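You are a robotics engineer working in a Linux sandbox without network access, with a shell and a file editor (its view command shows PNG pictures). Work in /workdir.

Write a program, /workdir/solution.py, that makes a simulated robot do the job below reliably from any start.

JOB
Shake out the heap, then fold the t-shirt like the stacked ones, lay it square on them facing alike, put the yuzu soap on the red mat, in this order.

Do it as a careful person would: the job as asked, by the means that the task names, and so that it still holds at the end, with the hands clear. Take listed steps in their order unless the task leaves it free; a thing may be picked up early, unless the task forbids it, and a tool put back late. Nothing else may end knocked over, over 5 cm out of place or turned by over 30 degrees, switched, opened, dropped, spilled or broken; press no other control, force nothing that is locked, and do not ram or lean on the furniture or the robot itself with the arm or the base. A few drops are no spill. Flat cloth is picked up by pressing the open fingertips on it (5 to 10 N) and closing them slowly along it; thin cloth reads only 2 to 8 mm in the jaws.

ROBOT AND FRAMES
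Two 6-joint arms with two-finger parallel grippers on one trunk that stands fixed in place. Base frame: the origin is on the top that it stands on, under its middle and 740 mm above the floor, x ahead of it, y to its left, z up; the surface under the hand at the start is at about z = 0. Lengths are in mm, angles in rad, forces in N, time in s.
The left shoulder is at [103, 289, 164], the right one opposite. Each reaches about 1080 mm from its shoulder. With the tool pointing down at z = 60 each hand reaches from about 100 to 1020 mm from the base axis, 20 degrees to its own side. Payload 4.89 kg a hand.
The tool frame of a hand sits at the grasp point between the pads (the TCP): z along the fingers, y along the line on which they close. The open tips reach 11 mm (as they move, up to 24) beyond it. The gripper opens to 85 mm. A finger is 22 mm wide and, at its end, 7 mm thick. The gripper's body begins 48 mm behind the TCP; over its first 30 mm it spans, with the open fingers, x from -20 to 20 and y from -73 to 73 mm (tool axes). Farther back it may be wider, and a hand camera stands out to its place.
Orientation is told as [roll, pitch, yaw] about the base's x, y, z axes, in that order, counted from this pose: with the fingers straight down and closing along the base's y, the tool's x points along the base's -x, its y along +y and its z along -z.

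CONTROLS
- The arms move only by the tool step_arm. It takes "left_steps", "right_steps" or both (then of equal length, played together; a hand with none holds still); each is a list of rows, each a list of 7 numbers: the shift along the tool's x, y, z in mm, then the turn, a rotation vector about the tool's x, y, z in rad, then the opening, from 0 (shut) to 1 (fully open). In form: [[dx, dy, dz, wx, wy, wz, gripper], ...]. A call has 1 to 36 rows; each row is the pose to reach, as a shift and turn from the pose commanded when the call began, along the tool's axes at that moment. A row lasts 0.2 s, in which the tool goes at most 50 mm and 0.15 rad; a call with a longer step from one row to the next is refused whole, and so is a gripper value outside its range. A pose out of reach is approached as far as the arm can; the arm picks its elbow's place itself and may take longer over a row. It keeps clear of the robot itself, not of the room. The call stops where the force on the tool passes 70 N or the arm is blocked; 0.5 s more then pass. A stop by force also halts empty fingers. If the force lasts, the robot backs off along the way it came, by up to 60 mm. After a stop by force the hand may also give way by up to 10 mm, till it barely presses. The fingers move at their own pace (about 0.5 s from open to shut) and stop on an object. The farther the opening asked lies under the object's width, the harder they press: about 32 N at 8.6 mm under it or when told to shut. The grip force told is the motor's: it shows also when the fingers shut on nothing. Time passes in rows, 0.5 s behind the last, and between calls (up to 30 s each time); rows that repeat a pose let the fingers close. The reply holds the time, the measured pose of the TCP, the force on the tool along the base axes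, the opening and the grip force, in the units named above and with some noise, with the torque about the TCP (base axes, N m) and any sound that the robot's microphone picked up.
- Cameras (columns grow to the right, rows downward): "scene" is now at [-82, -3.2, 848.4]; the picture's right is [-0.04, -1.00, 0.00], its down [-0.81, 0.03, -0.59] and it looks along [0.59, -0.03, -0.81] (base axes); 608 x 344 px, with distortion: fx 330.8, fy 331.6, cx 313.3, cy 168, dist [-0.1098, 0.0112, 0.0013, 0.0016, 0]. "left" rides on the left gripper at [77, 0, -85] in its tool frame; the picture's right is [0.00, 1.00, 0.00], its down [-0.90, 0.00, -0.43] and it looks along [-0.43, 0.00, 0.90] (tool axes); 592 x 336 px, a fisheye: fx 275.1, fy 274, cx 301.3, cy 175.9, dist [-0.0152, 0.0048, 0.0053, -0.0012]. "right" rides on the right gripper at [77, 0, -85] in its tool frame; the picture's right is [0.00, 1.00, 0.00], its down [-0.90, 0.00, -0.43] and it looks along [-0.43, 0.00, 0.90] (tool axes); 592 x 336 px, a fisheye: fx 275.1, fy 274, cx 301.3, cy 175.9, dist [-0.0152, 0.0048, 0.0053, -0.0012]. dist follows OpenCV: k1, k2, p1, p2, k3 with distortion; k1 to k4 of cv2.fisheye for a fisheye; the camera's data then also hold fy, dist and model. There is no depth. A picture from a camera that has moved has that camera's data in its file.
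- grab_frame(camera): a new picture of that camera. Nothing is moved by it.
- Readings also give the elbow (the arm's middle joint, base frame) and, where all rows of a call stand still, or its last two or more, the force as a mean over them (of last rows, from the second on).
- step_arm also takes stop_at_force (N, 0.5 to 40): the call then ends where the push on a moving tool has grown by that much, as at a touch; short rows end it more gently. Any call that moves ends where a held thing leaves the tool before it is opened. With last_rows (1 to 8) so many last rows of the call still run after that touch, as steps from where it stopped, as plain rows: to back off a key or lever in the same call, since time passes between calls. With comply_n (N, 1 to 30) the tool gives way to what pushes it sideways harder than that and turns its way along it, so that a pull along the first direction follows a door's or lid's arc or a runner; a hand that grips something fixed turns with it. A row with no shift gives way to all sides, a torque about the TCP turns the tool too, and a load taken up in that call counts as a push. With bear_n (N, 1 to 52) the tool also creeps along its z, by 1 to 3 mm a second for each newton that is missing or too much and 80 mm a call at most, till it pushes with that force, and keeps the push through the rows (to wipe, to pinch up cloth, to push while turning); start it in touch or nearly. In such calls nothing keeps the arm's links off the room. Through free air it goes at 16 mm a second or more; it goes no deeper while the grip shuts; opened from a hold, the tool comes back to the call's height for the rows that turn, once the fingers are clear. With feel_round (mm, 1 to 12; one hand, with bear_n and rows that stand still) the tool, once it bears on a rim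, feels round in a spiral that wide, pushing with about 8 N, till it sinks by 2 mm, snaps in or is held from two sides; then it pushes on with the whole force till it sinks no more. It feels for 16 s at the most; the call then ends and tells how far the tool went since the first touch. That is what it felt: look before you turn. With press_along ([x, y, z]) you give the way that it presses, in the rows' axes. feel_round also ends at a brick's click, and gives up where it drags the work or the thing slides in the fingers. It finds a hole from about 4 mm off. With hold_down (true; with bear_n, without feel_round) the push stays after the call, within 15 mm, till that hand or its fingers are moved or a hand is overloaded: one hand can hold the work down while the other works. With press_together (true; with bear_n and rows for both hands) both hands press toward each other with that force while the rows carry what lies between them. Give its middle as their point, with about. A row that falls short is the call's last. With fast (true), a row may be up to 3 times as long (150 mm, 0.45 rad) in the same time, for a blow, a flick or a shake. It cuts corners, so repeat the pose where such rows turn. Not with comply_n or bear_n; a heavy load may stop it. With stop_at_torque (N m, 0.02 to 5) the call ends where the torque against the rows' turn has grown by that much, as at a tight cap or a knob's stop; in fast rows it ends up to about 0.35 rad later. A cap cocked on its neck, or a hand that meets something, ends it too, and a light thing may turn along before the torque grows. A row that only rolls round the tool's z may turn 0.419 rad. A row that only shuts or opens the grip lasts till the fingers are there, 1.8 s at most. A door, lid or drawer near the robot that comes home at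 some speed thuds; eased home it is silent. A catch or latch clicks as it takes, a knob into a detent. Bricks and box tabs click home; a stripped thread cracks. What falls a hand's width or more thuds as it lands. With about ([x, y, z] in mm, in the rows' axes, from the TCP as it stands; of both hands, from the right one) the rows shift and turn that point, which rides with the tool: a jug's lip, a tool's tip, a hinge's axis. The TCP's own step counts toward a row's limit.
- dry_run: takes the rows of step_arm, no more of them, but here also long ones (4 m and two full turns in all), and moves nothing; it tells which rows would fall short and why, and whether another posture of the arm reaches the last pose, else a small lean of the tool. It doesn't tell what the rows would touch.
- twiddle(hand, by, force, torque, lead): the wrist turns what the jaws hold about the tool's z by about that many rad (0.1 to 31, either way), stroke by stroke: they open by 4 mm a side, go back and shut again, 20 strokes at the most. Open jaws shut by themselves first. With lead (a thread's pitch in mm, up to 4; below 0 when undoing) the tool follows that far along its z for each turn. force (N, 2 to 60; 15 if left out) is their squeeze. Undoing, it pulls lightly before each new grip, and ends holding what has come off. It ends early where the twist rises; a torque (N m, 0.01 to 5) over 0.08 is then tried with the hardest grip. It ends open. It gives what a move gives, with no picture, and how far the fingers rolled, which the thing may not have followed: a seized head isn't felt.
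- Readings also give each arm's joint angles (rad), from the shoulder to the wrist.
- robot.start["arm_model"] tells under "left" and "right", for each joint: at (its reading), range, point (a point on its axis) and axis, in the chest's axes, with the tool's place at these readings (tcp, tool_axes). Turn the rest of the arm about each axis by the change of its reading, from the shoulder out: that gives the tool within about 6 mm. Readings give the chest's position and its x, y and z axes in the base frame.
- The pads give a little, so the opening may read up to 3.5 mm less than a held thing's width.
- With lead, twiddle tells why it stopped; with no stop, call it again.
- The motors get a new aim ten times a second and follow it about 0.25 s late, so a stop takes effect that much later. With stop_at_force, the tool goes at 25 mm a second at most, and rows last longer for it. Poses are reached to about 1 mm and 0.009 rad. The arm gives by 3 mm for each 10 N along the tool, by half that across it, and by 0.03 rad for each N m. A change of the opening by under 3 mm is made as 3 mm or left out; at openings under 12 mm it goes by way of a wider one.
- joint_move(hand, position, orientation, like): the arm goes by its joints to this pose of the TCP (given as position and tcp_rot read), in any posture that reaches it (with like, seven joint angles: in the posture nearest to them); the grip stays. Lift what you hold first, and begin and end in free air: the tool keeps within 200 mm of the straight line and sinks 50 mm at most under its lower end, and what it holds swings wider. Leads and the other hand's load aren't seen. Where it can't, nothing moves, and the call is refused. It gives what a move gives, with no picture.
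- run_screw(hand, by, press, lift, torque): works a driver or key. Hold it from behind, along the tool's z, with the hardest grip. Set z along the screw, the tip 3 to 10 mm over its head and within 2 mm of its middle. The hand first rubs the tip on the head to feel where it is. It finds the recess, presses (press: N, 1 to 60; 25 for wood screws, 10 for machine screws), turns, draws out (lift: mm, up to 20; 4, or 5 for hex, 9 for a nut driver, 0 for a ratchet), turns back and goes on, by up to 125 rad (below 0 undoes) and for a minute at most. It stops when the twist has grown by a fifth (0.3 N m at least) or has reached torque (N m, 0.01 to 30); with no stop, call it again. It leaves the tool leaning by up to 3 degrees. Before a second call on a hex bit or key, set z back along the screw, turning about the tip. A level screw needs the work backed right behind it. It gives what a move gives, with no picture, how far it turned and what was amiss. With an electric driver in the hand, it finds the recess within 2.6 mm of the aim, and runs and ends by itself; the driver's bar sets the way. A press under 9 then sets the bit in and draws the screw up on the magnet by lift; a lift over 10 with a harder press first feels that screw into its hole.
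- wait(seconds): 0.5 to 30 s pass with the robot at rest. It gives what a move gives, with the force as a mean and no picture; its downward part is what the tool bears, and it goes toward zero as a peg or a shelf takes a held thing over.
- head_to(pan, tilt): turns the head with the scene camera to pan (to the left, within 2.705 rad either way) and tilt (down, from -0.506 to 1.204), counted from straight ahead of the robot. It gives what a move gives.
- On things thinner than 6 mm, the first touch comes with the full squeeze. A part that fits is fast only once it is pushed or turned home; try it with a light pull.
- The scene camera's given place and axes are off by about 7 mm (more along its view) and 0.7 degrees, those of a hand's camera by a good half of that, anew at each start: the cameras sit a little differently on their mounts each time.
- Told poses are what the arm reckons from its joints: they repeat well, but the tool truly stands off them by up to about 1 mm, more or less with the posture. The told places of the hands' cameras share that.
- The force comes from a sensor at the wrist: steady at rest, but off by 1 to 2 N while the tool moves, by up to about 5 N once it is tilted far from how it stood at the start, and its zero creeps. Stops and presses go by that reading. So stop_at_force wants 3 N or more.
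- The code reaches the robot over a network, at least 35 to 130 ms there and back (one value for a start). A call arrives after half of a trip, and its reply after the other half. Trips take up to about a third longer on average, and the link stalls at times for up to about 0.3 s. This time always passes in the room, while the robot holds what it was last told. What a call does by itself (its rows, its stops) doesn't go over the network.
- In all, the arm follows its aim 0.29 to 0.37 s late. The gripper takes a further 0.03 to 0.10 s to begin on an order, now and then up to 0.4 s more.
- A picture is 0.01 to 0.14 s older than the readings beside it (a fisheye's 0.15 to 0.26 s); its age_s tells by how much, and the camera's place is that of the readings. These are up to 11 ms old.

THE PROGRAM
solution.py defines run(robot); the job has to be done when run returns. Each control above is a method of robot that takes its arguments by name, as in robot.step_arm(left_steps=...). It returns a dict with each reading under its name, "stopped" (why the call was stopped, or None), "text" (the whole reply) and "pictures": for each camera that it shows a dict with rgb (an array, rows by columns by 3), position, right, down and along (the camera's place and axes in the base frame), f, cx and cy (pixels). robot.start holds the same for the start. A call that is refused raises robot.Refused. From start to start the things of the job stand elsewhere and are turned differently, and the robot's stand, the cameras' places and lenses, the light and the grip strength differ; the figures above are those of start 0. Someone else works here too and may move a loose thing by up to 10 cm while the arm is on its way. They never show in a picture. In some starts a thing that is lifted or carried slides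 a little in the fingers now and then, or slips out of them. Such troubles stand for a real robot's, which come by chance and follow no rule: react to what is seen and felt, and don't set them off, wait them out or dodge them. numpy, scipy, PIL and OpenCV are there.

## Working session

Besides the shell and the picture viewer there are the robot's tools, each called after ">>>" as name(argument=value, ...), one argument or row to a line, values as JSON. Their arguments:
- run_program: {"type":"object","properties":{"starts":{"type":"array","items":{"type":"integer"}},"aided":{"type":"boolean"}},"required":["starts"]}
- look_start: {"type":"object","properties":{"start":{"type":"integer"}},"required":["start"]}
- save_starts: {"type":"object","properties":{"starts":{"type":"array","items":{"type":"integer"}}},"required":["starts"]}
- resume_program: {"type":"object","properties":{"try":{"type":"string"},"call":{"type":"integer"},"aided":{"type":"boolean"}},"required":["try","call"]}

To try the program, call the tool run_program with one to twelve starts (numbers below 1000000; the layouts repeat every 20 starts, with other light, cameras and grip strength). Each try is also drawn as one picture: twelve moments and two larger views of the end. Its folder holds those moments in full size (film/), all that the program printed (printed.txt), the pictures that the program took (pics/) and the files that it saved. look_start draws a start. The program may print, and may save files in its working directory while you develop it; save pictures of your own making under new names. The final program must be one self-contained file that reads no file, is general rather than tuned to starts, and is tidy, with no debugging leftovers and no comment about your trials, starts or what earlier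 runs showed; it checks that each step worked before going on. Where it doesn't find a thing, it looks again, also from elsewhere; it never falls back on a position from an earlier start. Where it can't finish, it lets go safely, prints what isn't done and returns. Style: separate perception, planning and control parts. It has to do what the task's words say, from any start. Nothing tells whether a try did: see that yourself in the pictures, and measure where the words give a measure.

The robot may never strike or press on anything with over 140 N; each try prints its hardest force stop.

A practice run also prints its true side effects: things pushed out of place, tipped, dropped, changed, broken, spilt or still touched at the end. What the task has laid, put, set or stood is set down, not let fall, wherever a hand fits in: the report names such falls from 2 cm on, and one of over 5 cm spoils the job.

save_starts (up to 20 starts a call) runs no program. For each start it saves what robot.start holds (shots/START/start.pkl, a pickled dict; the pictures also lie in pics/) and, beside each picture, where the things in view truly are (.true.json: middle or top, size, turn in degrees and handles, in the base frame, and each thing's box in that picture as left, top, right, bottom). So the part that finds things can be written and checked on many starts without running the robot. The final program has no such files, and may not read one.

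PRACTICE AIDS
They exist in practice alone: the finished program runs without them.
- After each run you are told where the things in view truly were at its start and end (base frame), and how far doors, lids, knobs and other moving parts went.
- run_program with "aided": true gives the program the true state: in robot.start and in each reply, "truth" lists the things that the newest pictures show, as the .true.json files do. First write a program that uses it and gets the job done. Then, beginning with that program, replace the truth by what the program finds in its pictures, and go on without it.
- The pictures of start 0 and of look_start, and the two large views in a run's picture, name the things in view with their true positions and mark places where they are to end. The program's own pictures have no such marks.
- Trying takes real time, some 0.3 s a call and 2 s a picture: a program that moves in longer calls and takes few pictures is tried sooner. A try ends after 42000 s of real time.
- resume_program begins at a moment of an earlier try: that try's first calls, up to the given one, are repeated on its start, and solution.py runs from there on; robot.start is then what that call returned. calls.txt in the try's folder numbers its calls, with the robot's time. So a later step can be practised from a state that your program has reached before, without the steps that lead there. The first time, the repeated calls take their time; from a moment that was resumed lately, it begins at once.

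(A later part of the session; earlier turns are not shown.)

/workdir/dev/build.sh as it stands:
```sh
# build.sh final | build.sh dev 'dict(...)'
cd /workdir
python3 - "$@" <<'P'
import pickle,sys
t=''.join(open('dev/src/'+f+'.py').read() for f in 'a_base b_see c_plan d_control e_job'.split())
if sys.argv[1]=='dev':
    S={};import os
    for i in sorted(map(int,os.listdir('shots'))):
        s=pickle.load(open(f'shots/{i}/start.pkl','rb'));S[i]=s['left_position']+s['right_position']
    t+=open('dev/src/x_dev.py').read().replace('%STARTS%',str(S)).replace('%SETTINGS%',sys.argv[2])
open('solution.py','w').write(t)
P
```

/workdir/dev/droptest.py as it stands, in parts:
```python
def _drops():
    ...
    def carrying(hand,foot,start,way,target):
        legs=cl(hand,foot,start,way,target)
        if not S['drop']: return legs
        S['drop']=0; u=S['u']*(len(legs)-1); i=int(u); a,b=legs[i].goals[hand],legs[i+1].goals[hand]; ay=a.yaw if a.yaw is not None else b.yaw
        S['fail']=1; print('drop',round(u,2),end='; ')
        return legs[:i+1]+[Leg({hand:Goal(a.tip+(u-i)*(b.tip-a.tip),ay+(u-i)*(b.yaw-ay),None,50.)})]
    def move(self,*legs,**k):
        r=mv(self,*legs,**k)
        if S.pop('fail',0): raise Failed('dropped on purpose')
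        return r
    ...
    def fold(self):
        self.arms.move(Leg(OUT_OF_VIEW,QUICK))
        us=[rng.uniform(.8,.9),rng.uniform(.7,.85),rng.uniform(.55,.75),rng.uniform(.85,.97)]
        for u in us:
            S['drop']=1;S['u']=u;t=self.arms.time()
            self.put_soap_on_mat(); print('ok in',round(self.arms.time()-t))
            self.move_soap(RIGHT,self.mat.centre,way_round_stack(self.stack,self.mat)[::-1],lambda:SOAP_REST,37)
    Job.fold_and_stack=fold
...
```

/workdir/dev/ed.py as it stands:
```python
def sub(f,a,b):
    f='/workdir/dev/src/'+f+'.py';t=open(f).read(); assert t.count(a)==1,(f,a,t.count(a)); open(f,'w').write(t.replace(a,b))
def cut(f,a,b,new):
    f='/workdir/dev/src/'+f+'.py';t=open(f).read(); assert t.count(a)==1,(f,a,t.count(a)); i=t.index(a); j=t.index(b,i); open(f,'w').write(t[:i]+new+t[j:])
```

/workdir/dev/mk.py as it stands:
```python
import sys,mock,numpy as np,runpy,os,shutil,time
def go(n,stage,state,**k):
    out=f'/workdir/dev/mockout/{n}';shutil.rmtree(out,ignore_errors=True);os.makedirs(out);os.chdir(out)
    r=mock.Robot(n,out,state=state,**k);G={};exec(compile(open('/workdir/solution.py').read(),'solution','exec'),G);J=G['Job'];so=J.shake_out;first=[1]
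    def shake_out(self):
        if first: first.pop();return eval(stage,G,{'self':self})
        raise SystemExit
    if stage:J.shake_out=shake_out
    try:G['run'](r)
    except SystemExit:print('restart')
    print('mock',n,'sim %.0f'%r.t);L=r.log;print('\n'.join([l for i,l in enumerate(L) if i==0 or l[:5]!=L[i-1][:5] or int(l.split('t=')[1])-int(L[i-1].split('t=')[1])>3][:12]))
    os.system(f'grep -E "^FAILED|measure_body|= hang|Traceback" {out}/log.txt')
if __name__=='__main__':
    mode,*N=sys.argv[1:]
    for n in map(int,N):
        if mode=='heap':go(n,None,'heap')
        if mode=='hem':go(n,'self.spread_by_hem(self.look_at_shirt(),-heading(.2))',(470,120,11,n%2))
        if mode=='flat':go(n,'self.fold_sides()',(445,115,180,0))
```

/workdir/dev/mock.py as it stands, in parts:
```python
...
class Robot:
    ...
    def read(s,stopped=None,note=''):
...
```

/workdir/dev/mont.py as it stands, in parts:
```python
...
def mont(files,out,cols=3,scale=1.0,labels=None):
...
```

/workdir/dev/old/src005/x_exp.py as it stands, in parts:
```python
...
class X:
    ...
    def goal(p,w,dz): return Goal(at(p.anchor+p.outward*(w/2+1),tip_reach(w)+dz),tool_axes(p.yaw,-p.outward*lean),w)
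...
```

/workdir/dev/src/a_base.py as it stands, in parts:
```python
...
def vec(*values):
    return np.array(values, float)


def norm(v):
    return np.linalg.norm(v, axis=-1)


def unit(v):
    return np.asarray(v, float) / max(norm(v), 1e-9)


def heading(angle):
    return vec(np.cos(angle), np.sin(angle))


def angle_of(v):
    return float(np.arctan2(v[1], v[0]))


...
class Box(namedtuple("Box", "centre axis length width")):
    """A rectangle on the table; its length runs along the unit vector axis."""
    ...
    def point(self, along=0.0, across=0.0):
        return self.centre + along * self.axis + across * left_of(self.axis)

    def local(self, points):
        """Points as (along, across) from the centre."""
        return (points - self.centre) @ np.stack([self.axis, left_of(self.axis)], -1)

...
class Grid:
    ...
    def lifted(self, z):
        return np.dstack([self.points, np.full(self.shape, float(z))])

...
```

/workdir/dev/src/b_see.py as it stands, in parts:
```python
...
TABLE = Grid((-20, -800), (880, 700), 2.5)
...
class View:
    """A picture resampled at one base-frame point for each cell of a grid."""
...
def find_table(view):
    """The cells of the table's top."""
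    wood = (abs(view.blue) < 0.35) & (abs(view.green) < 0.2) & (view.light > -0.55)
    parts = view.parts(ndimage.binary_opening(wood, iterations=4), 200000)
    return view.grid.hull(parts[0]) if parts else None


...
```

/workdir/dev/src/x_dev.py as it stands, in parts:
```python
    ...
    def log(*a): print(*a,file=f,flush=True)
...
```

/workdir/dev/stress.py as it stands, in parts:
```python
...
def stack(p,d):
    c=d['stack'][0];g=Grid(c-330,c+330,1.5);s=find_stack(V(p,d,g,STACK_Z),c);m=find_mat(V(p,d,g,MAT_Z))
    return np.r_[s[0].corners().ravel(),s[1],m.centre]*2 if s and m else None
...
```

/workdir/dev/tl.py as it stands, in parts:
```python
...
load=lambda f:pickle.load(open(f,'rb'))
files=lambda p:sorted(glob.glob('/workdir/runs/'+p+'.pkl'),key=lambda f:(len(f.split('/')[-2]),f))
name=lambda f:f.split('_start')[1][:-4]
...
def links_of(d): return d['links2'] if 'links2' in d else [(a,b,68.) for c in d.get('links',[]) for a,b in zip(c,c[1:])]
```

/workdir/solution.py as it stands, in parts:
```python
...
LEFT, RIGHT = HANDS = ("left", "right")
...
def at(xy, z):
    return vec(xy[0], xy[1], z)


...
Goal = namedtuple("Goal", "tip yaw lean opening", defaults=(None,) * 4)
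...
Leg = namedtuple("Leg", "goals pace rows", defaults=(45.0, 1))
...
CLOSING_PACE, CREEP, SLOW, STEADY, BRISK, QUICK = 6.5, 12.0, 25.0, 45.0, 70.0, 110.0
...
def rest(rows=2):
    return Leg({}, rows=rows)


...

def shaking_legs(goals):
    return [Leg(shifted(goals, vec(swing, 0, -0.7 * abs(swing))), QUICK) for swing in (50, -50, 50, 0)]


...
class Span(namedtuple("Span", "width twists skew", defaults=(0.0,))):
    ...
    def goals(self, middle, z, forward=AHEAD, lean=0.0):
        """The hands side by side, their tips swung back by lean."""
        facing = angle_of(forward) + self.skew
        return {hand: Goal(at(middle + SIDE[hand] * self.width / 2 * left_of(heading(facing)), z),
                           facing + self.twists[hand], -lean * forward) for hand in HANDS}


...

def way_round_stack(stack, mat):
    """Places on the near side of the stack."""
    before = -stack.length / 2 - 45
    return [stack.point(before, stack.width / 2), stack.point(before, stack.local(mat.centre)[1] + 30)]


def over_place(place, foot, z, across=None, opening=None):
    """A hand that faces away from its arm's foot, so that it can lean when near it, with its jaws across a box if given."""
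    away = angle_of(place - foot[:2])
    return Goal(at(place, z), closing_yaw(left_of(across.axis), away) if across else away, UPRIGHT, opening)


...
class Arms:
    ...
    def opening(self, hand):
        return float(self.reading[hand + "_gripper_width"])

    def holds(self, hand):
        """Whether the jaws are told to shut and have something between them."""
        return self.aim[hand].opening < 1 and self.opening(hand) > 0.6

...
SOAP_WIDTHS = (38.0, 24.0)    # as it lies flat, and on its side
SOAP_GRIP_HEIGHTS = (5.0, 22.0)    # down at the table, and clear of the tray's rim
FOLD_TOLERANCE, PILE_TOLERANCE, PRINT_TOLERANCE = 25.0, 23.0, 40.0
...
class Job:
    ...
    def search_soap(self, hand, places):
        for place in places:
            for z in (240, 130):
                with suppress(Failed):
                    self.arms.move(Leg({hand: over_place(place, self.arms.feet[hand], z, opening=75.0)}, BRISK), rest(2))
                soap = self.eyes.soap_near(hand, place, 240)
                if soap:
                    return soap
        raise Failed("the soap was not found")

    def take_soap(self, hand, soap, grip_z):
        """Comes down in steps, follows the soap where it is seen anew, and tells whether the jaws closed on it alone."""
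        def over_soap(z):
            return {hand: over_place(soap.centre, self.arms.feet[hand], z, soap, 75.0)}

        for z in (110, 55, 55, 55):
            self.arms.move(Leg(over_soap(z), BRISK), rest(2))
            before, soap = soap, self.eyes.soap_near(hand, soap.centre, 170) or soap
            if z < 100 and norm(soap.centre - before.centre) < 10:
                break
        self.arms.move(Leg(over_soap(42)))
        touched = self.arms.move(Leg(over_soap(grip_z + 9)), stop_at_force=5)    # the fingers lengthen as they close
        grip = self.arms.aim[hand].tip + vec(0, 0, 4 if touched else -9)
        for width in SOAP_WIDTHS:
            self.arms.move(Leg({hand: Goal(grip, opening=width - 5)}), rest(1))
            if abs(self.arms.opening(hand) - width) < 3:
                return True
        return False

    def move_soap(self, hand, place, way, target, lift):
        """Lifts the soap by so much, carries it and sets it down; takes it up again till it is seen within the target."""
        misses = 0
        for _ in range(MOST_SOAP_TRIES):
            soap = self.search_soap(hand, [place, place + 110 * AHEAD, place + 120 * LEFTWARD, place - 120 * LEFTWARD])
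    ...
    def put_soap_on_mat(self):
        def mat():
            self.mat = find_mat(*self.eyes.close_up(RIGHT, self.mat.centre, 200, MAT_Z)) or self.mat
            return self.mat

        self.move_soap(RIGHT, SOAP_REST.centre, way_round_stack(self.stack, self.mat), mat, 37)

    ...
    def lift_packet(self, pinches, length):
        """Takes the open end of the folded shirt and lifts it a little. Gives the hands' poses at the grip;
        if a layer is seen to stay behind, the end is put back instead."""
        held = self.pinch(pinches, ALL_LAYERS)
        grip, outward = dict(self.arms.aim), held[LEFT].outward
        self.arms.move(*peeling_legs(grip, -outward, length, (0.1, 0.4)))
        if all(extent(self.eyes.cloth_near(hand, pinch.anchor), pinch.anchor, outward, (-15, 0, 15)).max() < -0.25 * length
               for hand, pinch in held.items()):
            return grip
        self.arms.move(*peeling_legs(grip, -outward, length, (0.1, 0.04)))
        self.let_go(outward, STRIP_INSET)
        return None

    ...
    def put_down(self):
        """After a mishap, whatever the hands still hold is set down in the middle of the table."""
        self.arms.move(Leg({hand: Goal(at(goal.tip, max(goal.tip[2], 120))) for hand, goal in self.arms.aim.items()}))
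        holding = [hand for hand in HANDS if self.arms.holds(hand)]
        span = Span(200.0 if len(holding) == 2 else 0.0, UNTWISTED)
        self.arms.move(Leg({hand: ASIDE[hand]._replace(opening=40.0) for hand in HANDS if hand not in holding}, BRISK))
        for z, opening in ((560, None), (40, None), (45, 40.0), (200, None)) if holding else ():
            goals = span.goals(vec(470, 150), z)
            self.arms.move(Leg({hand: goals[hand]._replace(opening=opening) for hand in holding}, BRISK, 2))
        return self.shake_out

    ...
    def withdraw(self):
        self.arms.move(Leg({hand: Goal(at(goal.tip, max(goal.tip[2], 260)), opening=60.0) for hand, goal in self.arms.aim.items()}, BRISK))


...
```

```bash
cd /workdir/runs; F='s/l:\[[^r]*r:/r:/; s/fold.put_soap_on_mat.//; s/real=[0-9]+//; s/move_soap.//'; for s in 0 19; do echo == $s; n=$(grep -n "dropped on purpose" 024_start$s/log.txt | tail -1 | cut -d: -f1); tail -n +$((n-1)) 024_start$s/log.txt | grep -v "^PIC" | sed -E "$F" | cut -c1-130 | head -30; done; echo == 20;  grep -v "^PIC" 024_start20/log.txt | grep -B9 -A6 "70 N\|passed" | sed -E "$F" | cut -c1-230; echo == 14; grep -n "find_mat" 024_start14/log.txt | cut -c1-80
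```

```text
== 0
  t=45.0  r:[ 469. -539.   64.] F[-0.  0. -0.] w49.6 g0 
FAILED dropped on purpose
  t=46.6  r:[ 468. -539.  117.] F[ 0. -0. -0.] w65.6 g0 
  t=48.1  search_soap r:[ 468. -538.  254.] F[ 0. -0. -0.] w75.6 g0 
= find_soap ([ 350.61 -550.58] [ 0.92 -0.39] 66.57 50.03)
= find_mat ([ 530.79 -525.17] [0.94 0.33] 123.03 92.52)
  t=50.0  take_soap r:[ 351. -551.  123.] F[ 0. -0.  0.] w75.6 g0 
= find_soap ([ 357.81 -551.67] [ 0.92 -0.38] 73.96 47.31)
  t=51.4  take_soap r:[ 358. -551.   69.] F[-0.  0.  1.] w75.6 g0 
= find_soap ([ 361.61 -552.08] [ 0.91 -0.41] 79.73 46.83)
  t=52.4  take_soap r:[ 362. -552.   56.] F[-0.  0.  1.] w75.6 g0 
  t=54.3  take_soap r:[ 362. -552.   34.] F[ 0. -0.  0.] w75.6 g0 stopped in row 1 (right hand): the force on the tool changed by 
  t=56.2  take_soap r:[ 362. -552.   47.] F[-0. -0. -0.] w43.2 g26 
  t=57.4  take_soap r:[ 363. -552.   48.] F[-0.  0. -1.] w43.2 g26 
  t=58.9  r:[ 361. -552.  117.] F[-0.  0. -0.] w65.6 g0 
  t=60.5  search_soap r:[ 362. -552.  254.] F[ 0.  0. -0.] w75.2 g0 
= find_soap ([ 346.36 -554.02] [ 0.92 -0.39] 67.95 48.65)
= find_mat None
  t=62.1  take_soap r:[ 347. -554.  125.] F[0. 0. 0.] w75.2 g0 
= find_soap ([ 351.31 -555.1 ] [ 0.91 -0.41] 73.87 47.95)
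  t=63.6  take_soap r:[ 351. -555.   68.] F[0. 0. 0.] w75.2 g0 
= find_soap ([ 355.59 -556.82] [ 0.91 -0.42] 80.28 47.56)
  t=64.6  take_soap r:[ 356. -556.   56.] F[ 0. -0.  0.] w75.2 g0 
  t=65.7  take_soap r:[ 356. -557.   45.] F[-0.  0.  0.] w75.2 g0 
  t=67.5  take_soap r:[ 356. -557.   46.] F[-1.  0.  3.] w41.6 g25 
  t=68.6  take_soap r:[ 356. -557.   46.] F[-0.  0.  1.] w41.6 g31 
  t=70.2  r:[ 356. -556.  117.] F[-0.  0. -0.] w65.2 g0 
  t=71.7  search_soap r:[ 356. -557.  254.] F[-0. -0. -0.] w75.2 g0 
= find_soap ([ 345.84 -553.82] [ 0.89 -0.45] 68.42 47.63)
= find_mat None
== 19
  t=43.9  r:[ 486. -536.   63.] F[0. 0. 0.] w50.4 g0 
FAILED dropped on purpose
  t=45.3  r:[ 485. -536.  118.] F[-0.  0. -1.] w65.2 g0 
  t=46.9  search_soap r:[ 485. -536.  254.] F[-0.  0. -0.] w75.6 g0 
= find_soap ([ 367.35 -581.38] [ 0.9  -0.43] 68.10 51.14)
= find_mat ([ 535.56 -522.03] [0.91 0.41] 123.36 92.29)
  t=48.7  take_soap r:[ 368. -581.  123.] F[-0.  0.  0.] w75.6 g0 
= find_soap ([ 374.8  -580.23] [ 0.89 -0.45] 74.46 47.63)
  t=50.0  take_soap r:[ 375. -580.   69.] F[-0.  1.  0.] w75.6 g0 
= find_soap ([ 379.4  -583.28] [ 0.89 -0.45] 82.51 48.30)
  t=51.0  take_soap r:[ 379. -584.   55.] F[-0.  0.  1.] w75.6 g0 
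  t=52.7  take_soap r:[ 380. -583.   28.] F[ 0. -0.  1.] w75.6 g0 
  t=54.2  take_soap r:[ 380. -583.   29.] F[0. 1. 3.] w43.6 g28 
  t=55.2  take_soap r:[ 380. -583.   29.] F[ 1. -0.  0.] w43.6 g28 
  t=57.0  r:[ 378. -584.  117.] F[-0.  0. -0.] w65.2 g0 
  t=58.5  search_soap r:[ 378. -584.  254.] F[ 0. -0.  0.] w75.2 g0 
= find_soap ([ 362.48 -582.68] [ 0.86 -0.51] 68.45 48.46)
= find_mat None
  t=60.1  take_soap r:[ 364. -582.  124.] F[0. 0. 0.] w75.2 g0 
= find_soap ([ 367.34 -585.06] [ 0.87 -0.5 ] 74.42 47.44)
  t=61.4  take_soap r:[ 367. -585.   69.] F[-0. -0.  0.] w75.2 g0 
= find_soap ([ 370.61 -586.32] [ 0.85 -0.52] 81.00 48.63)
  t=62.4  take_soap r:[ 370. -586.   56.] F[-0.  0.  0.] w75.2 g0 
  t=63.5  take_soap r:[ 370. -587.   45.] F[-0.  1. -0.] w75.2 g0 
  t=64.9  take_soap r:[ 370. -587.   45.] F[-0.  1. -0.] w43.2 g28 
  t=66.0  take_soap r:[ 371. -587.   46.] F[-2. -0.  1.] w43.2 g28 
  t=67.4  r:[ 371. -587.  118.] F[-0.  0. -0.] w65.6 g0 
  t=68.9  search_soap r:[ 372. -587.  254.] F[-0. -0.  0.] w75.6 g0 
= find_soap ([ 362.07 -581.88] [ 0.83 -0.55] 68.23 48.67)
= find_mat None
== 20
= find_soap ([ 530.12 -526.46] [0.94 0.33] 63.01 41.52)
  t=70.0  fold.take_soap r:[ 530. -527.  123.] F[0. 1. 0.] w75.2 g0 
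= find_soap ([ 532.13 -524.92] [0.94 0.33] 67.25 41.41)
  t=71.5  fold.take_soap r:[ 532. -525.   69.] F[ 0. -0. -0.] w75.2 g0 
= find_soap ([ 533.08 -524.52] [0.94 0.33] 70.39 41.85)
  t=72.5  fold.take_soap r:[ 533. -524.   56.] F[0. 0. 0.] w75.2 g0 
  t=74.3  fold.take_soap r:[ 533. -525.   28.] F[1. 0. 0.] w75.2 g0 
  t=75.8  fold.take_soap r:[ 533. -525.   29.] F[1. 1. 2.] w38.1 g18 
  t=80.3  fold.r:[ 158. -172.   63.] F[ 1.  1. -1.] w38.1 g18 
  t=82.9  fold.r:[ 159. -171.   23.] F[ 1.  0. -0.] w38.1 g18 stopped in row 1 (right hand): the force on the tool passed its limit at 70 N (the readings are from after the
FAILED fold.stopped in row 1 (right hand): the force on the tool passed its limit at 70 N (the readings are from after the stop); the commanded pose is now the measured one
  t=84.6  fold.r:[ 159. -171.  118.] F[ 1.  1. -1.] w65.3 g0 
  t=86.1  fold.search_soap r:[ 159. -171.  254.] F[ 1.  1. -1.] w75.2 g0 
= find_soap ([ 158.95 -175.25] [0.45 0.89] 62.39 39.58)
  t=87.6  search_soap r:[ 161. -170.  255.] F[ 0.  0. -0.] w75.2 g0 
= find_soap ([ 159.06 -175.25] [0.44 0.9 ] 62.55 39.90)
= find_mat None
== 14
8:= find_mat ([ 311.25 -607.5 ] [ 0.89 -0.45] 122.98 90.56)
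13:= find_mat ([ 316.06 -618.18] [ 0.9  -0.43] 123.27 92.44)
42:= find_mat None
59:= find_mat ([ 315.22 -618.97] [ 0.9  -0.43] 123.67 92.37)
76:= find_mat ([ 315.28 -619.35] [ 0.9  -0.43] 122.79 92.03)
115:= find_mat None
133:= find_mat ([ 271.37 -524.67] [ 0.78 -0.62] 122.05 92.53)
151:= find_mat ([ 271.02 -525.95] [ 0.79 -0.61] 122.48 92.35)
175:= find_mat None
193:= find_mat None
211:= find_mat ([ 270.94 -526.  ] [ 0.78 -0.62] 123.00 92.27)
235:= find_mat None
253:= find_mat ([ 271.13 -526.  ] [ 0.78 -0.62] 122.75 92.06)
271:= find_mat ([ 271.08 -526.  ] [ 0.79 -0.62] 122.75 92.34)
295:= find_mat None
313:= find_mat ([ 270.84 -525.8 ] [ 0.78 -0.62] 122.75 92.30)
```

```bash
cd /workdir/runs; F='s/l:\[[^r]*r:/r:/; s/fold.put_soap_on_mat.//; s/real=[0-9]+//; s/move_soap.//'; sed -n 76,116p 024_start14/log.txt | grep -v "^PIC" | sed -E "$F" | cut -c1-200; cd ../dev; python3 - <<'E'
from tl import *
ims=[];labs=[]
for p in('024_start0/d01[79]*','024_start0/d02[13]*','024_start19/d01[79]*','024_start14/d02[2-9]*'):
  for f in files(p):
    d=load(f);print(name(f)[:8],d['truth']['yuzu soap']);ims.append(d['pic']['rgb'][...,::-1]);labs.append(name(f)[:8])
mont(ims,'/tmp/sp.png',4,.75,labs)
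E
```

```text
= find_mat ([ 315.28 -619.35] [ 0.9  -0.43] 122.79 92.03)
  t=64.8  fold.search_soap r:[ 315. -620.  254.] F[ 0. -0. -0.] w75.1 g0 
= find_soap ([ 335.08 -630.  ] [ 0.89 -0.45] 67.75 41.59)
  t=66.3  fold.take_soap r:[ 334. -629.  124.] F[-0.  0.  0.] w75.1 g0 
= find_soap ([ 335.63 -629.9 ] [ 0.89 -0.45] 68.42 40.92)
  t=67.7  fold.take_soap r:[ 335. -630.   70.] F[-0.  0.  0.] w75.1 g0 
= find_soap ([ 339.35 -630.64] [ 0.89 -0.46] 67.76 44.25)
  t=68.6  fold.take_soap r:[ 340. -631.   55.] F[-0. -0.  0.] w75.1 g0 
  t=70.4  fold.take_soap r:[ 340. -631.   28.] F[ 0. -1.  0.] w75.1 g0 
  t=72.3  fold.take_soap r:[ 340. -631.   29.] F[-0.  0.  6.] w38.1 g21 
  t=76.5  fold.r:[ 267. -320.   67.] F[ 0. -2.  1.] w33.2 g1 stopped in row 19 (right hand): the held thing left the tool; the commanded pose is now the measured one
FAILED fold.stopped in row 19 (right hand): the held thing left the tool; the commanded pose is now the measured one
  t=78.0  fold.r:[ 271. -308.  118.] F[ 1.  1. -0.] w65.3 g0 
  t=79.6  fold.search_soap r:[ 270. -309.  255.] F[ 1. -0. -1.] w75.7 g0 
= find_soap ([ 247.91 -346.75] [0.62 0.78] 66.76 49.43)
  t=81.1  fold.take_soap r:[ 250. -345.  128.] F[ 1.  0. -0.] w75.7 g0 
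= find_soap ([ 253.22 -346.36] [0.62 0.78] 72.39 56.69)
  t=82.5  fold.take_soap r:[ 256. -344.   73.] F[1. 0. 0.] w75.7 g0 
= find_soap ([ 250.67 -341.76] [0.62 0.79] 76.58 47.26)
  t=83.4  fold.take_soap r:[ 253. -339.   59.] F[1. 0. 0.] w75.7 g0 
  t=85.0  fold.take_soap r:[ 253. -339.   43.] F[ 2. -0.  0.] w76.0 g1 stopped in row 1 (right hand): the force on the tool changed by as much as was asked; the commanded pose now l
  t=86.1  fold.take_soap r:[ 254. -338.   56.] F[ 2. -1. -0.] w34.0 g2 
  t=87.8  fold.take_soap r:[ 254. -337.   57.] F[-1.  3.  8.] w25.2 g21 
  t=90.3  fold.r:[ 160. -169.   90.] F[ 0.  0. -0.] w25.2 g20 
  t=92.5  fold.r:[ 161. -169.   60.] F[-0.  0. -1.] w24.5 g19 stopped in row 2 (right hand): the force on the tool changed by as much as was asked; the commanded pose now l
  t=93.9  fold.r:[ 160. -170.  117.] F[-0. -0. -0.] w65.3 g0 
  t=95.4  fold.search_soap r:[ 160. -169.  254.] F[-0.  0. -0.] w75.1 g0 
= find_soap ([ 157.22 -172.5 ] [0.5  0.87] 68.65 29.21)
  t=96.8  search_soap r:[ 160. -170.  254.] F[-0. -0. -0.] w75.1 g0 
= find_soap ([ 157.21 -172.04] [0.49 0.87] 68.55 29.01)
= find_mat None
  t=98.4  take_soap r:[ 157. -173.  125.] F[ 0.  0. -0.] w75.1 g0 
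0/d017_f {'name': 'yuzu soap', 'centre': [352.0, -548.0, 24.0], 'size': [58.0, 38.0, 24.0], 'yaw': -23.0, 'tilt': 22, 'foot_top_z': [0.0, 48.0]}
0/d019_f {'name': 'yuzu soap', 'centre': [346.0, -552.0, 24.0], 'size': [58.0, 38.0, 24.0], 'yaw': -22.0, 'tilt': 22, 'foot_top_z': [0.0, 48.0]}
0/d021_f {'name': 'yuzu soap', 'centre': [346.0, -552.0, 24.0], 'size': [58.0, 38.0, 24.0], 'yaw': -22.0, 'tilt': 22, 'foot_top_z': [0.0, 48.0]}
0/d023_f {'name': 'yuzu soap', 'centre': [345.0, -552.0, 24.0], 'size': [58.0, 38.0, 24.0], 'yaw': -26.0, 'tilt': 22, 'foot_top_z': [0.0, 48.0]}
19/d017_ {'name': 'yuzu soap', 'centre': [369.0, -578.0, 24.0], 'size': [58.0, 38.0, 24.0], 'yaw': -25.0, 'tilt': 23, 'foot_top_z': [0.0, 49.0]}
19/d019_ {'name': 'yuzu soap', 'centre': [361.0, -581.0, 24.0], 'size': [58.0, 38.0, 24.0], 'yaw': -29.0, 'tilt': 23, 'foot_top_z': [0.0, 48.0]}
14/d022_ {'name': 'yuzu soap', 'centre': [331.0, -627.0, 19.0], 'size': [58.0, 38.0, 24.0], 'yaw': 154.0, 'tilt': 0, 'foot_top_z': [7.0, 31.0]}
14/d023_ {'name': 'yuzu soap', 'centre': [331.0, -627.0, 19.0], 'size': [58.0, 38.0, 24.0], 'yaw': 154.0, 'tilt': 0, 'foot_top_z': [7.0, 31.0]}
14/d024_ {'name': 'yuzu soap', 'centre': [245.0, -347.0, 27.0], 'size': [58.0, 38.0, 24.0], 'yaw': -129.0, 'tilt': 44, 'foot_top_z': [5.0, 49.0]}
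14/d025_ {'name': 'yuzu soap', 'centre': [245.0, -347.0, 27.0], 'size': [58.0, 38.0, 24.0], 'yaw': -129.0, 'tilt': 44, 'foot_top_z': [5.0, 49.0]}
14/d026_ {'name': 'yuzu soap', 'centre': [245.0, -347.0, 27.0], 'size': [58.0, 38.0, 24.0], 'yaw': -129.0, 'tilt': 44, 'foot_top_z': [5.0, 49.0]}
14/d027_ {'name': 'yuzu soap', 'centre': [157.0, -175.0, 19.0], 'size': [58.0, 38.0, 24.0], 'yaw': -120.0, 'tilt': 90, 'foot_top_z': [0.0, 38.0]}
14/d028_ {'name': 'yuzu soap', 'centre': [157.0, -175.0, 19.0], 'size': [58.0, 38.0, 24.0], 'yaw': -120.0, 'tilt': 90, 'foot_top_z': [0.0, 38.0]}
14/d029_ {'name': 'yuzu soap', 'centre': [157.0, -175.0, 19.0], 'size': [58.0, 38.0, 24.0], 'yaw': -120.0, 'tilt': 90, 'foot_top_z': [0.0, 38.0]}
```

View /tmp/sp.png

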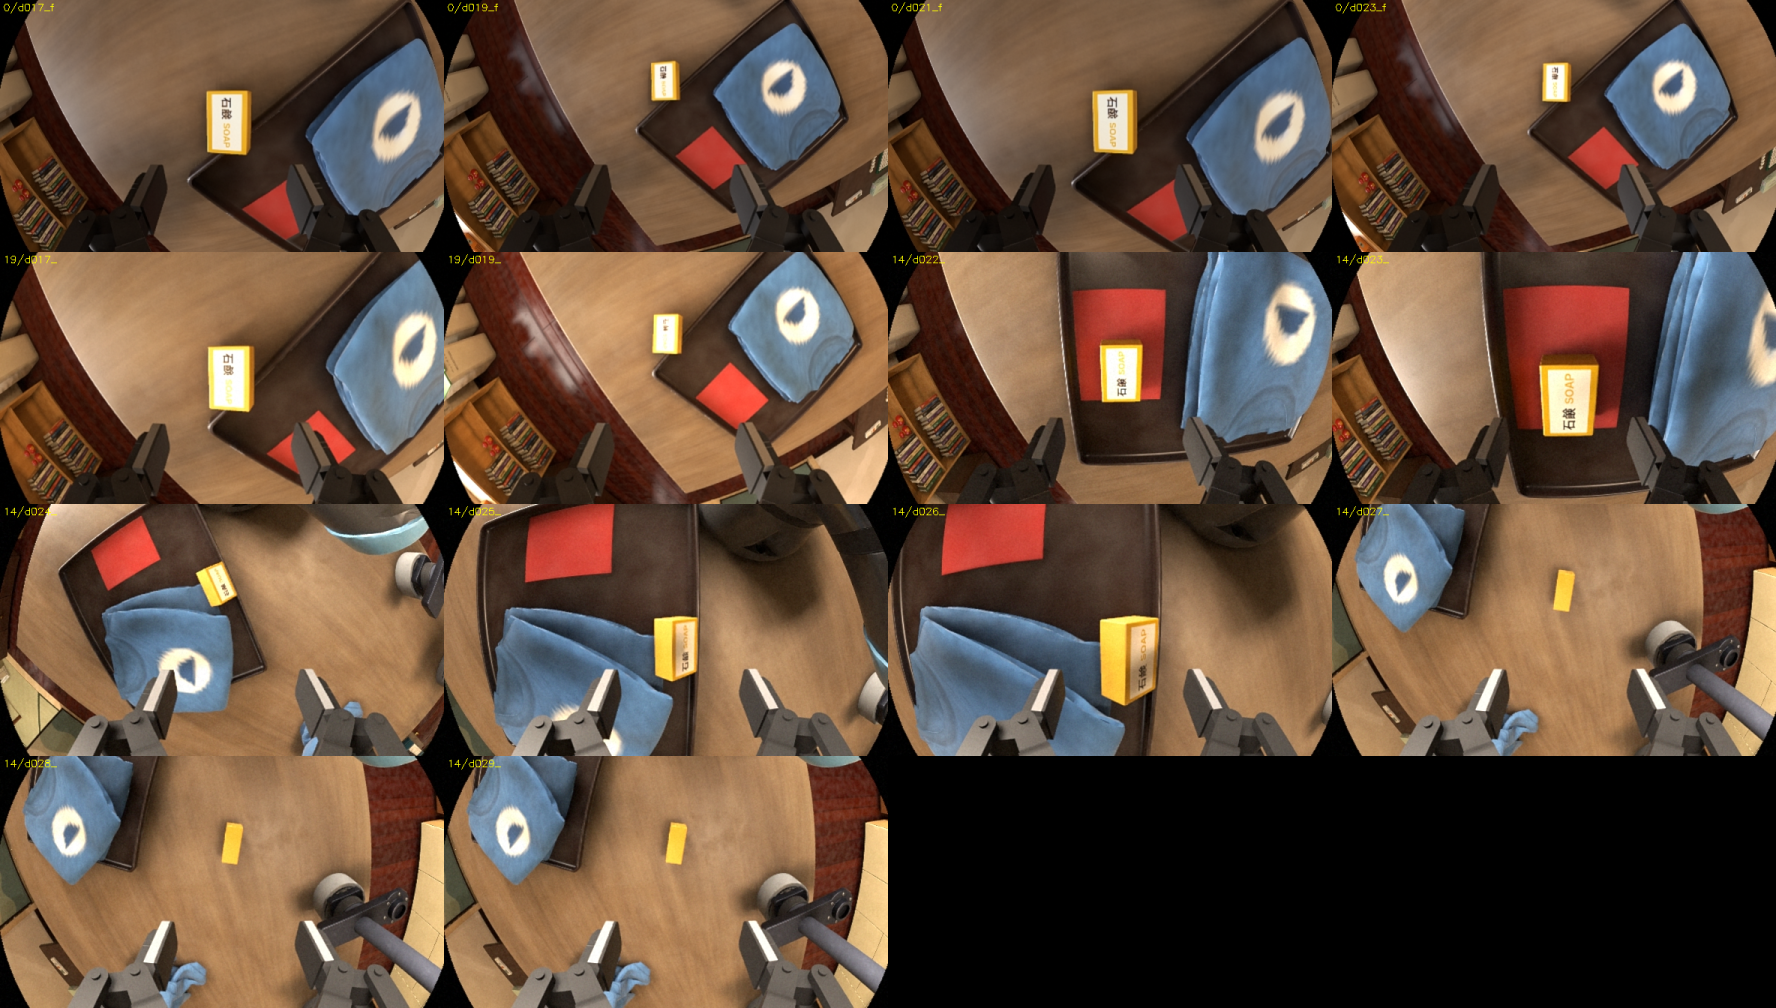

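```bash
cd /workdir/dev; python3 - <<'E'
from tl import *
S=Box(vec(385,-454),heading(np.radians(-24)),239,217)
for p in([340,-631],[267,-320],[160,-170]): print(S.local(vec(*p)))
w=[S.point(-164,108),S.point(-164,-150)];print(w,[norm(p-vec(160,-170)) for p in w+[vec(340,-631)]])
E
```

```text
[  30.9 -180. ]
[-162.3   74.4]
[-321.1  167.9]
[array([ 279.1, -288.6]), array([ 174.2, -524.3])] [np.float64(168.10675700290955), np.float64(354.6101564164684), np.float64(494.8949383455038)]
```

```bash
cd /workdir/dev; python3 - <<'E'
from ed import *
cut('c_plan','def way_round_stack','def over_place','''def way_round_stack(stack, mat, foot):
    """Places on the near side of the stack, between it and the arm's foot."""
    before = max(-stack.length / 2 - 75, min(stack.local(foot[:2])[0] + 112, -stack.length / 2 - 45))
    return [stack.point(before, stack.width / 2 + 20), stack.point(before, stack.local(mat.centre)[1])]


''')
sub('e_job','way_round_stack(self.stack, self.mat)','way_round_stack(self.stack, self.mat, self.arms.feet[RIGHT])')
sub('d_control','''    def holds(self, hand):''','''    def load(self, hand):
        return -self.reading[hand + "_ft_force"][2]

    def holds(self, hand):''')
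sub('e_job','''        grip = self.arms.aim[hand].tip + vec(0, 0, 4 if touched else -9)
        for width in SOAP_WIDTHS:
            self.arms.move(Leg({hand: Goal(grip, opening=width - 5)}), rest(1))
            if abs(self.arms.opening(hand) - width) < 3:
                return True
        return False
''','''        grip = self.arms.aim[hand].tip + vec(0, 0, 4 if touched else -9)
        for width in SOAP_WIDTHS:
            self.arms.move(Leg({hand: Goal(grip, opening=width - 5)}), rest(1))
            if self.arms.opening(hand) > width - 3:
                self.arms.move(Leg({hand: Goal(grip + vec(0, 0, 12))}), rest(2))
                if self.arms.load(hand) < unloaded + TRAY_LOAD:
                    return True
                self.arms.move(Leg({hand: Goal(grip)}))
                break
        return False
''')
sub('e_job','''        self.arms.move(Leg(over_soap(42)))
''','''        self.arms.move(Leg(over_soap(42)), rest(2))
        unloaded = self.arms.load(hand)
''')
sub('e_job','''SOAP_GRIP_HEIGHTS =''','''TRAY_LOAD = 2.2    # a hand that lifts more than this has caught the tray's rim with the soap
SOAP_GRIP_HEIGHTS =''')
E
python3 - <<'E'
t=open('/workdir/dev/droptest.py').read()
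t=t.replace("way_round_stack(self.stack,self.mat)","way_round_stack(self.stack,self.mat,self.arms.feet[RIGHT])")
t=t.replace("        r=mv(self,*legs,**k)\n        if S.pop('fail',0):","        fl=S.pop('fail',0);r=mv(self,*legs,**k)\n        if fl:")
t=t.replace("        if not S['drop']: return legs\n","        if not S['drop']: return legs\n        if S['u']>1:\n            S['drop']=0;S['fail']=1;print('at rim',end='; ');p=target.point(0,-31)\n            return legs+[Leg({hand:Goal(at(p,42))}),Leg({hand:Goal(at(p,28))}),rest(2),Leg({hand:Goal(opening=50.)})]\n")
t=t.replace("rng.uniform(.85,.97)]","2]").replace("rng.uniform(.55,.75)","rng.uniform(.4,.7)")
open('/workdir/dev/droptest.py','w').write(t)
E
sh build.sh dev 'dict()'; cat droptest.py >> ../solution.py; python3 -c "import ast;ast.parse(open('/workdir/solution.py').read())"
```

```text
(no output)
```

>>> run_program(
  starts=[0,4,14,34,19,1],
  aided=true,
)

```text
start 0: the program ran to its end; ended at 337 s after 265 calls; force stops 0; side effects: none; picture: runs/025_start0/film.png
truly, at the start (base frame, mm): blue t-shirt middle [463.0, 106.0, 37.0], its own corners (two of the hem, then the upper outer ends) [[469.0, 179.0, 3.0], [484.0, 94.0, 20.0], [361.0, 94.0, 1.0], [541.0, 158.0, 1.0]], the middle of its top edge [412.0, 15.0, 3.0], 16% lying open; yuzu soap middle [684.0, 380.0, 12.0], turned -116.0 degrees; red mat top [531.0, -524.0, 6.0], turned -71.0 degrees
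truly, at the end (base frame, mm): blue t-shirt middle [463.0, 106.0, 37.0], its own corners (two of the hem, then the upper outer ends) [[469.0, 179.0, 3.0], [484.0, 94.0, 20.0], [361.0, 94.0, 1.0], [541.0, 158.0, 1.0]], the middle of its top edge [412.0, 15.0, 3.0], 16% lying open; yuzu soap middle [530.0, -523.0, 19.0], turned 18.0 degrees; red mat top [530.0, -521.0, 6.0], turned -71.0 degrees; black guest tray middle [490.0, -405.0, 10.0], turned -71.0 degrees; folded blue t-shirt middle [465.0, -353.0, 36.0], turned -70.0 degrees; folded blue t-shirt middle [478.0, -354.0, 15.0], turned -72.0 degrees
drop 2.62; ok in 37
drop 2.34; ok in 36
drop 2.03; ok in 36
at rim; ok in 82

start 4: the program ran to its end; ended at 337 s after 264 calls; force stops 0; side effects: none; picture: runs/025_start4/film.png
truly, at the start (base frame, mm): blue t-shirt middle [479.0, 107.0, 37.0], its own corners (two of the hem, then the upper outer ends) [[490.0, 180.0, 3.0], [499.0, 93.0, 20.0], [377.0, 102.0, 1.0], [561.0, 154.0, 1.0]], the middle of its top edge [423.0, 20.0, 3.0], 16% lying open; yuzu soap middle [659.0, 296.0, 12.0], turned -72.0 degrees; red mat top [426.0, -498.0, 6.0], turned -112.0 degrees; folded blue t-shirt middle [486.0, -328.0, 36.0], turned -110.0 degrees; folded blue t-shirt middle [492.0, -342.0, 15.0], turned -113.0 degrees
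truly, at the end (base frame, mm): blue t-shirt middle [479.0, 107.0, 37.0], its own corners (two of the hem, then the upper outer ends) [[490.0, 180.0, 3.0], [499.0, 93.0, 20.0], [377.0, 102.0, 1.0], [561.0, 154.0, 1.0]], the middle of its top edge [423.0, 20.0, 3.0], 16% lying open; yuzu soap middle [425.0, -489.0, 19.0], turned 161.0 degrees; red mat top [425.0, -489.0, 6.0], turned -109.0 degrees; black guest tray middle [465.0, -373.0, 10.0], turned -109.0 degrees; folded blue t-shirt middle [478.0, -316.0, 36.0], turned -108.0 degrees; folded blue t-shirt middle [484.0, -331.0, 15.0], turned -110.0 degrees
drop 2.42; ok in 51
drop 2.31; ok in 36
drop 1.26; ok in 37
at rim; ok in 67

start 14: the program ran to its end; ended at 119 s after 85 calls; force stops 0; side effects: nightwear soap tipped; yuzu soap was let fall 3 cm into its place; picture: runs/025_start14/film.png
truly, at the start (base frame, mm): blue t-shirt middle [446.0, 82.0, 35.0], its own corners (two of the hem, then the upper outer ends) [[508.0, 100.0, 1.0], [452.0, 59.0, 1.0], [343.0, 106.0, 2.0], [426.0, 124.0, 1.0]], the middle of its top edge [433.0, 105.0, 77.0], 17% lying open; yuzu soap middle [564.0, 404.0, 12.0], turned -82.0 degrees; red mat top [314.0, -619.0, 6.0], turned -115.0 degrees
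truly, at the end (base frame, mm): blue t-shirt middle [446.0, 82.0, 35.0], its own corners (two of the hem, then the upper outer ends) [[508.0, 100.0, 1.0], [452.0, 59.0, 1.0], [343.0, 106.0, 2.0], [426.0, 124.0, 1.0]], the middle of its top edge [433.0, 105.0, 77.0], 17% lying open; yuzu soap middle [174.0, -484.0, 29.0], turned -29.0 degrees; red mat top [314.0, -619.0, 6.0], turned -115.0 degrees; black guest tray middle [367.0, -508.0, 10.0], turned -115.0 degrees; folded blue t-shirt middle [385.0, -454.0, 36.0], turned -114.0 degrees; folded blue t-shirt middle [390.0, -465.0, 15.0], turned -117.0 degrees
drop 2.57; ok in 38
drop 2.11; Not done: shake out, fold and stack the t-shirt; put the soap on the mat. Reason: stopped in row 4 (right hand): the arm was blocked (arm near the robot's body); the commanded pose is now the measured one.
t(goal.tip, max(goal.tip[2], 260)), opening=60.0) for hand, goal in self.arms.aim.items()}, BRISK))
    ~~~~~~~~~~~~~~^^^^^^^^^^^^^^^^^^^^^^^^^^^^^^^^^^^^^^^^^^^^^^^^^^^^^^^^^^^^^^^^^^^^^^^^^^^^^^^^^^^^^^^^^^^^^^^^^^^^^^^^^^^^^^^^^^^^^
  File "solution.py", line 1328, in move
    return mv(self,*legs,**k)
  File "solution.py", line 1356, in move
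    fl=S.pop('fail',0);r=mv(self,*legs,**k)
                         ~~^^^^^^^^^^^^^^^^
  File "solution.py", line 752, in move
    raise Failed(stopped or "a hand did not get where it was sent")
<run_path>.Failed: a hand did not get where it was sent

start 34: the program ran to its end; ended at 251 s after 209 calls; force stops 1, the hardest at 86 N; side effects: yuzu soap was let fall 3 cm into its place; picture: runs/025_start34/film.png
truly, at the start (base frame, mm): blue t-shirt middle [446.0, 82.0, 35.0], its own corners (two of the hem, then the upper outer ends) [[508.0, 100.0, 1.0], [452.0, 59.0, 1.0], [343.0, 106.0, 2.0], [426.0, 124.0, 1.0]], the middle of its top edge [433.0, 105.0, 77.0], 17% lying open; yuzu soap middle [564.0, 404.0, 12.0], turned -82.0 degrees; folded blue t-shirt middle [385.0, -454.0, 36.0], turned -114.0 degrees; folded blue t-shirt middle [390.0, -465.0, 15.0], turned -117.0 degrees
truly, at the end (base frame, mm): blue t-shirt middle [446.0, 82.0, 35.0], its own corners (two of the hem, then the upper outer ends) [[508.0, 100.0, 1.0], [452.0, 59.0, 1.0], [343.0, 106.0, 2.0], [426.0, 124.0, 1.0]], the middle of its top edge [433.0, 105.0, 77.0], 17% lying open; yuzu soap middle [190.0, -449.0, 22.0], turned 141.0 degrees; red mat top [314.0, -619.0, 6.0], turned -115.0 degrees; folded blue t-shirt middle [385.0, -454.0, 36.0], turned -114.0 degrees; black guest tray middle [367.0, -508.0, 10.0], turned -115.0 degrees; folded blue t-shirt middle [390.0, -465.0, 15.0], turned -117.0 degrees
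drop 2.45; ok in 39
drop 2.36; ok in 40
drop 1.8; Not done: shake out, fold and stack the t-shirt; put the soap on the mat. Reason: a hand did not get where it was sent.
t(goal.tip, max(goal.tip[2], 260)), opening=60.0) for hand, goal in self.arms.aim.items()}, BRISK))
    ~~~~~~~~~~~~~~^^^^^^^^^^^^^^^^^^^^^^^^^^^^^^^^^^^^^^^^^^^^^^^^^^^^^^^^^^^^^^^^^^^^^^^^^^^^^^^^^^^^^^^^^^^^^^^^^^^^^^^^^^^^^^^^^^^^^
  File "solution.py", line 1328, in move
    return mv(self,*legs,**k)
  File "solution.py", line 1356, in move
    fl=S.pop('fail',0);r=mv(self,*legs,**k)
                         ~~^^^^^^^^^^^^^^^^
  File "solution.py", line 752, in move
    raise Failed(stopped or "a hand did not get where it was sent")
<run_path>.Failed: a hand did not get where it was sent

start 19: the program ran to its end; ended at 369 s after 311 calls; force stops 1, the hardest at 70 N; side effects: nightwear soap tipped; picture: runs/025_start19/film.png
truly, at the start (base frame, mm): blue t-shirt middle [410.0, 113.0, 35.0], its own corners (two of the hem, then the upper outer ends) [[351.0, 88.0, 1.0], [400.0, 135.0, 1.0], [516.0, 103.0, 2.0], [435.0, 74.0, 1.0]], the middle of its top edge [426.0, 92.0, 77.0], 17% lying open; yuzu soap middle [620.0, 321.0, 12.0], turned -113.0 degrees; red mat top [536.0, -522.0, 6.0], turned -67.0 degrees; folded blue t-shirt middle [458.0, -359.0, 36.0], turned -66.0 degrees; folded blue t-shirt middle [471.0, -360.0, 15.0], turned -68.0 degrees; black guest tray middle [487.0, -409.0, 10.0], turned -67.0 degrees
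truly, at the end (base frame, mm): blue t-shirt middle [410.0, 113.0, 35.0], its own corners (two of the hem, then the upper outer ends) [[351.0, 88.0, 1.0], [400.0, 135.0, 1.0], [516.0, 103.0, 2.0], [435.0, 74.0, 1.0]], the middle of its top edge [426.0, 92.0, 77.0], 17% lying open; yuzu soap middle [526.0, -524.0, 26.0], turned 24.0 degrees; red mat top [519.0, -488.0, 6.0], turned -66.0 degrees; black guest tray middle [470.0, -375.0, 10.0], turned -66.0 degrees; folded blue t-shirt middle [441.0, -326.0, 36.0], turned -65.0 degrees; folded blue t-shirt middle [454.0, -327.0, 15.0], turned -68.0 degrees
drop 2.64; ok in 38
drop 2.11; ok in 36
drop 1.88; ok in 45
at rim; Not done: shake out, fold and stack the t-shirt; put the soap on the mat. Reason: the soap could not be put in its place.

start 1: the program ran to its end; ended at 317 s after 251 calls; force stops 0; side effects: none; picture: runs/025_start1/film.png
truly, at the start (base frame, mm): blue t-shirt middle [423.0, 113.0, 35.0], its own corners (two of the hem, then the upper outer ends) [[361.0, 92.0, 1.0], [415.0, 136.0, 1.0], [527.0, 96.0, 2.0], [444.0, 73.0, 1.0]], the middle of its top edge [437.0, 91.0, 77.0], 17% lying open; yuzu soap middle [659.0, 415.0, 12.0], turned -69.0 degrees; red mat top [458.0, -517.0, 6.0], turned -85.0 degrees; folded blue t-shirt middle [434.0, -338.0, 36.0], turned -83.0 degrees; folded blue t-shirt middle [448.0, -338.0, 15.0], turned -86.0 degrees; black guest tray middle [446.0, -394.0, 10.0], turned -85.0 degrees
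truly, at the end (base frame, mm): blue t-shirt middle [423.0, 114.0, 35.0], its own corners (two of the hem, then the upper outer ends) [[361.0, 92.0, 1.0], [415.0, 136.0, 1.0], [527.0, 96.0, 2.0], [444.0, 73.0, 1.0]], the middle of its top edge [437.0, 91.0, 77.0], 17% lying open; yuzu soap middle [459.0, -513.0, 19.0], turned -174.0 degrees; red mat top [458.0, -513.0, 6.0], turned -85.0 degrees; black guest tray middle [446.0, -391.0, 10.0], turned -85.0 degrees; folded blue t-shirt middle [433.0, -334.0, 36.0], turned -83.0 degrees; folded blue t-shirt middle [447.0, -334.0, 15.0], turned -86.0 degrees
drop 2.6; ok in 37
drop 2.39; ok in 35
drop 1.67; ok in 34
at rim; ok in 53
```

```bash
cd /workdir/dev; python3 - <<'E'
from tl import *
import re
R={}
for f in sorted(glob.glob('/workdir/runs/0[12]*_start*/log.txt')):
    s=int(f.split('_start')[1].split('/')[0])%20
    m=re.findall(r'find_stack \(\(\[ *([-\d.]+) +([-\d.]+) *\] \[ *([-\d.]+) +([-\d.]+) *\]',open(f).read())
    if len(m)>1: R[s]=(np.array(m[1],float),f)
for s in sorted(R):
    v,f=R[s];B=Box(v[:2],unit(v[2:]),0,0)
    d=load(sorted(glob.glob(f[:-7]+'d*survey_scene.pkl'))[0]);t=find_table(View(d['pic'],TABLE,TABLE.lifted(0),links_of(d)));L=B.local(TABLE.points[t])
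    print(s,v[:2].round(),round(np.degrees(angle_of(B.axis))),'foot',B.local(vec(60,-420)).round(),'origin',B.local(vec(0,0)).round(),'rest',B.local(vec(160,-170)).round(),'table front',L[abs(L[:,1]-150)<50,0].max().round(),'right',L[:,1].min().round())
E
```

```text
0 [ 466. -361.] 21 foot [-400.   92.] origin [-304.  505.] rest [-216.  289.] table front 436.0 right -468.0
1 [ 433. -339.] 7 foot [-380.  -36.] origin [-389.  388.] rest [-251.  200.] table front 356.0 right -470.0
2 [ 462. -350.] -16 foot [-367. -180.] origin [-542.  207.] rest [-341.   88.] table front 317.0 right -422.0
3 [ 496. -364.] 6 foot [-440.  -12.] origin [-458.  412.] rest [-315.  227.] table front 340.0 right -389.0
4 [ 481. -328.] -20 foot [-362. -233.] origin [-565.  139.] rest [-356.   36.] table front 376.0 right -468.0
5 [ 457. -316.] 15 foot [-411.    3.] origin [-360.  424.] rest [-249.  218.] table front 411.0 right -488.0
6 [ 516. -380.] -5 foot [-452.  -77.] origin [-545.  337.] rest [-372.  180.] table front 244.0 right -369.0
7 [ 405. -375.] 10 foot [-348.   18.] origin [-331.  442.] rest [-204.  246.] table front 392.0 right -455.0
8 [ 462. -366.] 27 foot [-383.  133.] origin [-247.  535.] rest [-181.  311.] table front 416.0 right -421.0
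9 [ 460. -379.] -13 foot [-380. -132.] origin [-535.  263.] rest [-340.  135.] table front 279.0 right -390.0
10 [ 505. -338.] -6 foot [-435. -125.] origin [-536.  287.] rest [-360.  133.] table front 242.0 right -391.0
11 [ 464. -296.] 3 foot [-410. -103.] origin [-449.  319.] rest [-298.  141.] table front 316.0 right -428.0
12 [ 491. -299.] 19 foot [-447.   23.] origin [-370.  440.] rest [-273.  228.] table front 359.0 right -480.0
13 [ 457. -267.] -1 foot [-395. -157.] origin [-460.  263.] rest [-298.   94.] table front 282.0 right -413.0
14 [ 386. -458.] -24 foot [-313. -100.] origin [-540.  259.] rest [-324.  169.] table front 285.0 right -375.0
15 [ 506. -327.] -3 foot [-440. -115.] origin [-521.  301.] rest [-353.  139.] table front 255.0 right -431.0
16 [ 455. -358.] 22 foot [-389.   94.] origin [-284.  505.] rest [-201.  287.] table front 417.0 right -455.0
17 [ 464. -310.] 20 foot [-417.   38.] origin [-326.  453.] rest [-236.  238.] table front 419.0 right -511.0
18 [ 440. -328.] 7 foot [-389.  -41.] origin [-394.  383.] rest [-257.  194.] table front 369.0 right -453.0
19 [ 459. -363.] 26 foot [-385.  121.] origin [-258.  526.] rest [-187.  304.] table front 464.0 right -493.0
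```

```bash
cd /workdir/dev; python3 - <<'E'
from ed import *
sub('c_plan','''    before = max(-stack.length / 2 - 75, min(stack.local(foot[:2])[0] + 112, -stack.length / 2 - 45))
''','''    before = np.clip(stack.local(foot[:2])[0] + 175, -stack.length / 2 - 70, -stack.length / 2 - 45)
''')
sub('e_job','''        self.arms.move(Leg({hand: Goal(at(goal.tip, max(goal.tip[2], 260)), opening=60.0) for hand, goal in self.arms.aim.items()}, BRISK))
''','''        with suppress(Failed):
            self.arms.move(Leg(raised(self.arms.aim, 260, 60.0), BRISK))
''')
sub('e_job','''        self.arms.move(Leg({hand: Goal(at(goal.tip, max(goal.tip[2], 120))) for hand, goal in self.arms.aim.items()}))
''','''        self.arms.move(Leg(raised(self.arms.aim, 120)))
''')
sub('c_plan','''def shaking_legs''','''def raised(goals, least_z, opening=None):
    return {hand: Goal(at(goal.tip, max(goal.tip[2], least_z)), opening=opening) for hand, goal in goals.items()}


def shaking_legs''')
E
sh build.sh dev 'dict(FOLD_TOLERANCE=100,PILE_TOLERANCE=100,PRINT_TOLERANCE=100)'; sed -i 's/< -0.25 \* length/< 1e9/' ../solution.py; timeout 500 python3 mk.py flat 1 2>&1 | tail -5
sh build.sh dev 'dict(TIME_LIMIT=500)'; cp -r src old/src026; cp ../solution.py old/solution026.py
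```

```text
= measure_body (([446.62 115.14] [-1.   -0.01] 466.20 350.03) 4.98)
= measure_body (([446.08 105.2 ] [-1.   -0.02] 462.93 195.06) 49.95)
= measure_body (([419.04 107.69] [-1.   -0.09] 244.47 205.97) 10.19)
mock 1 sim 121
```

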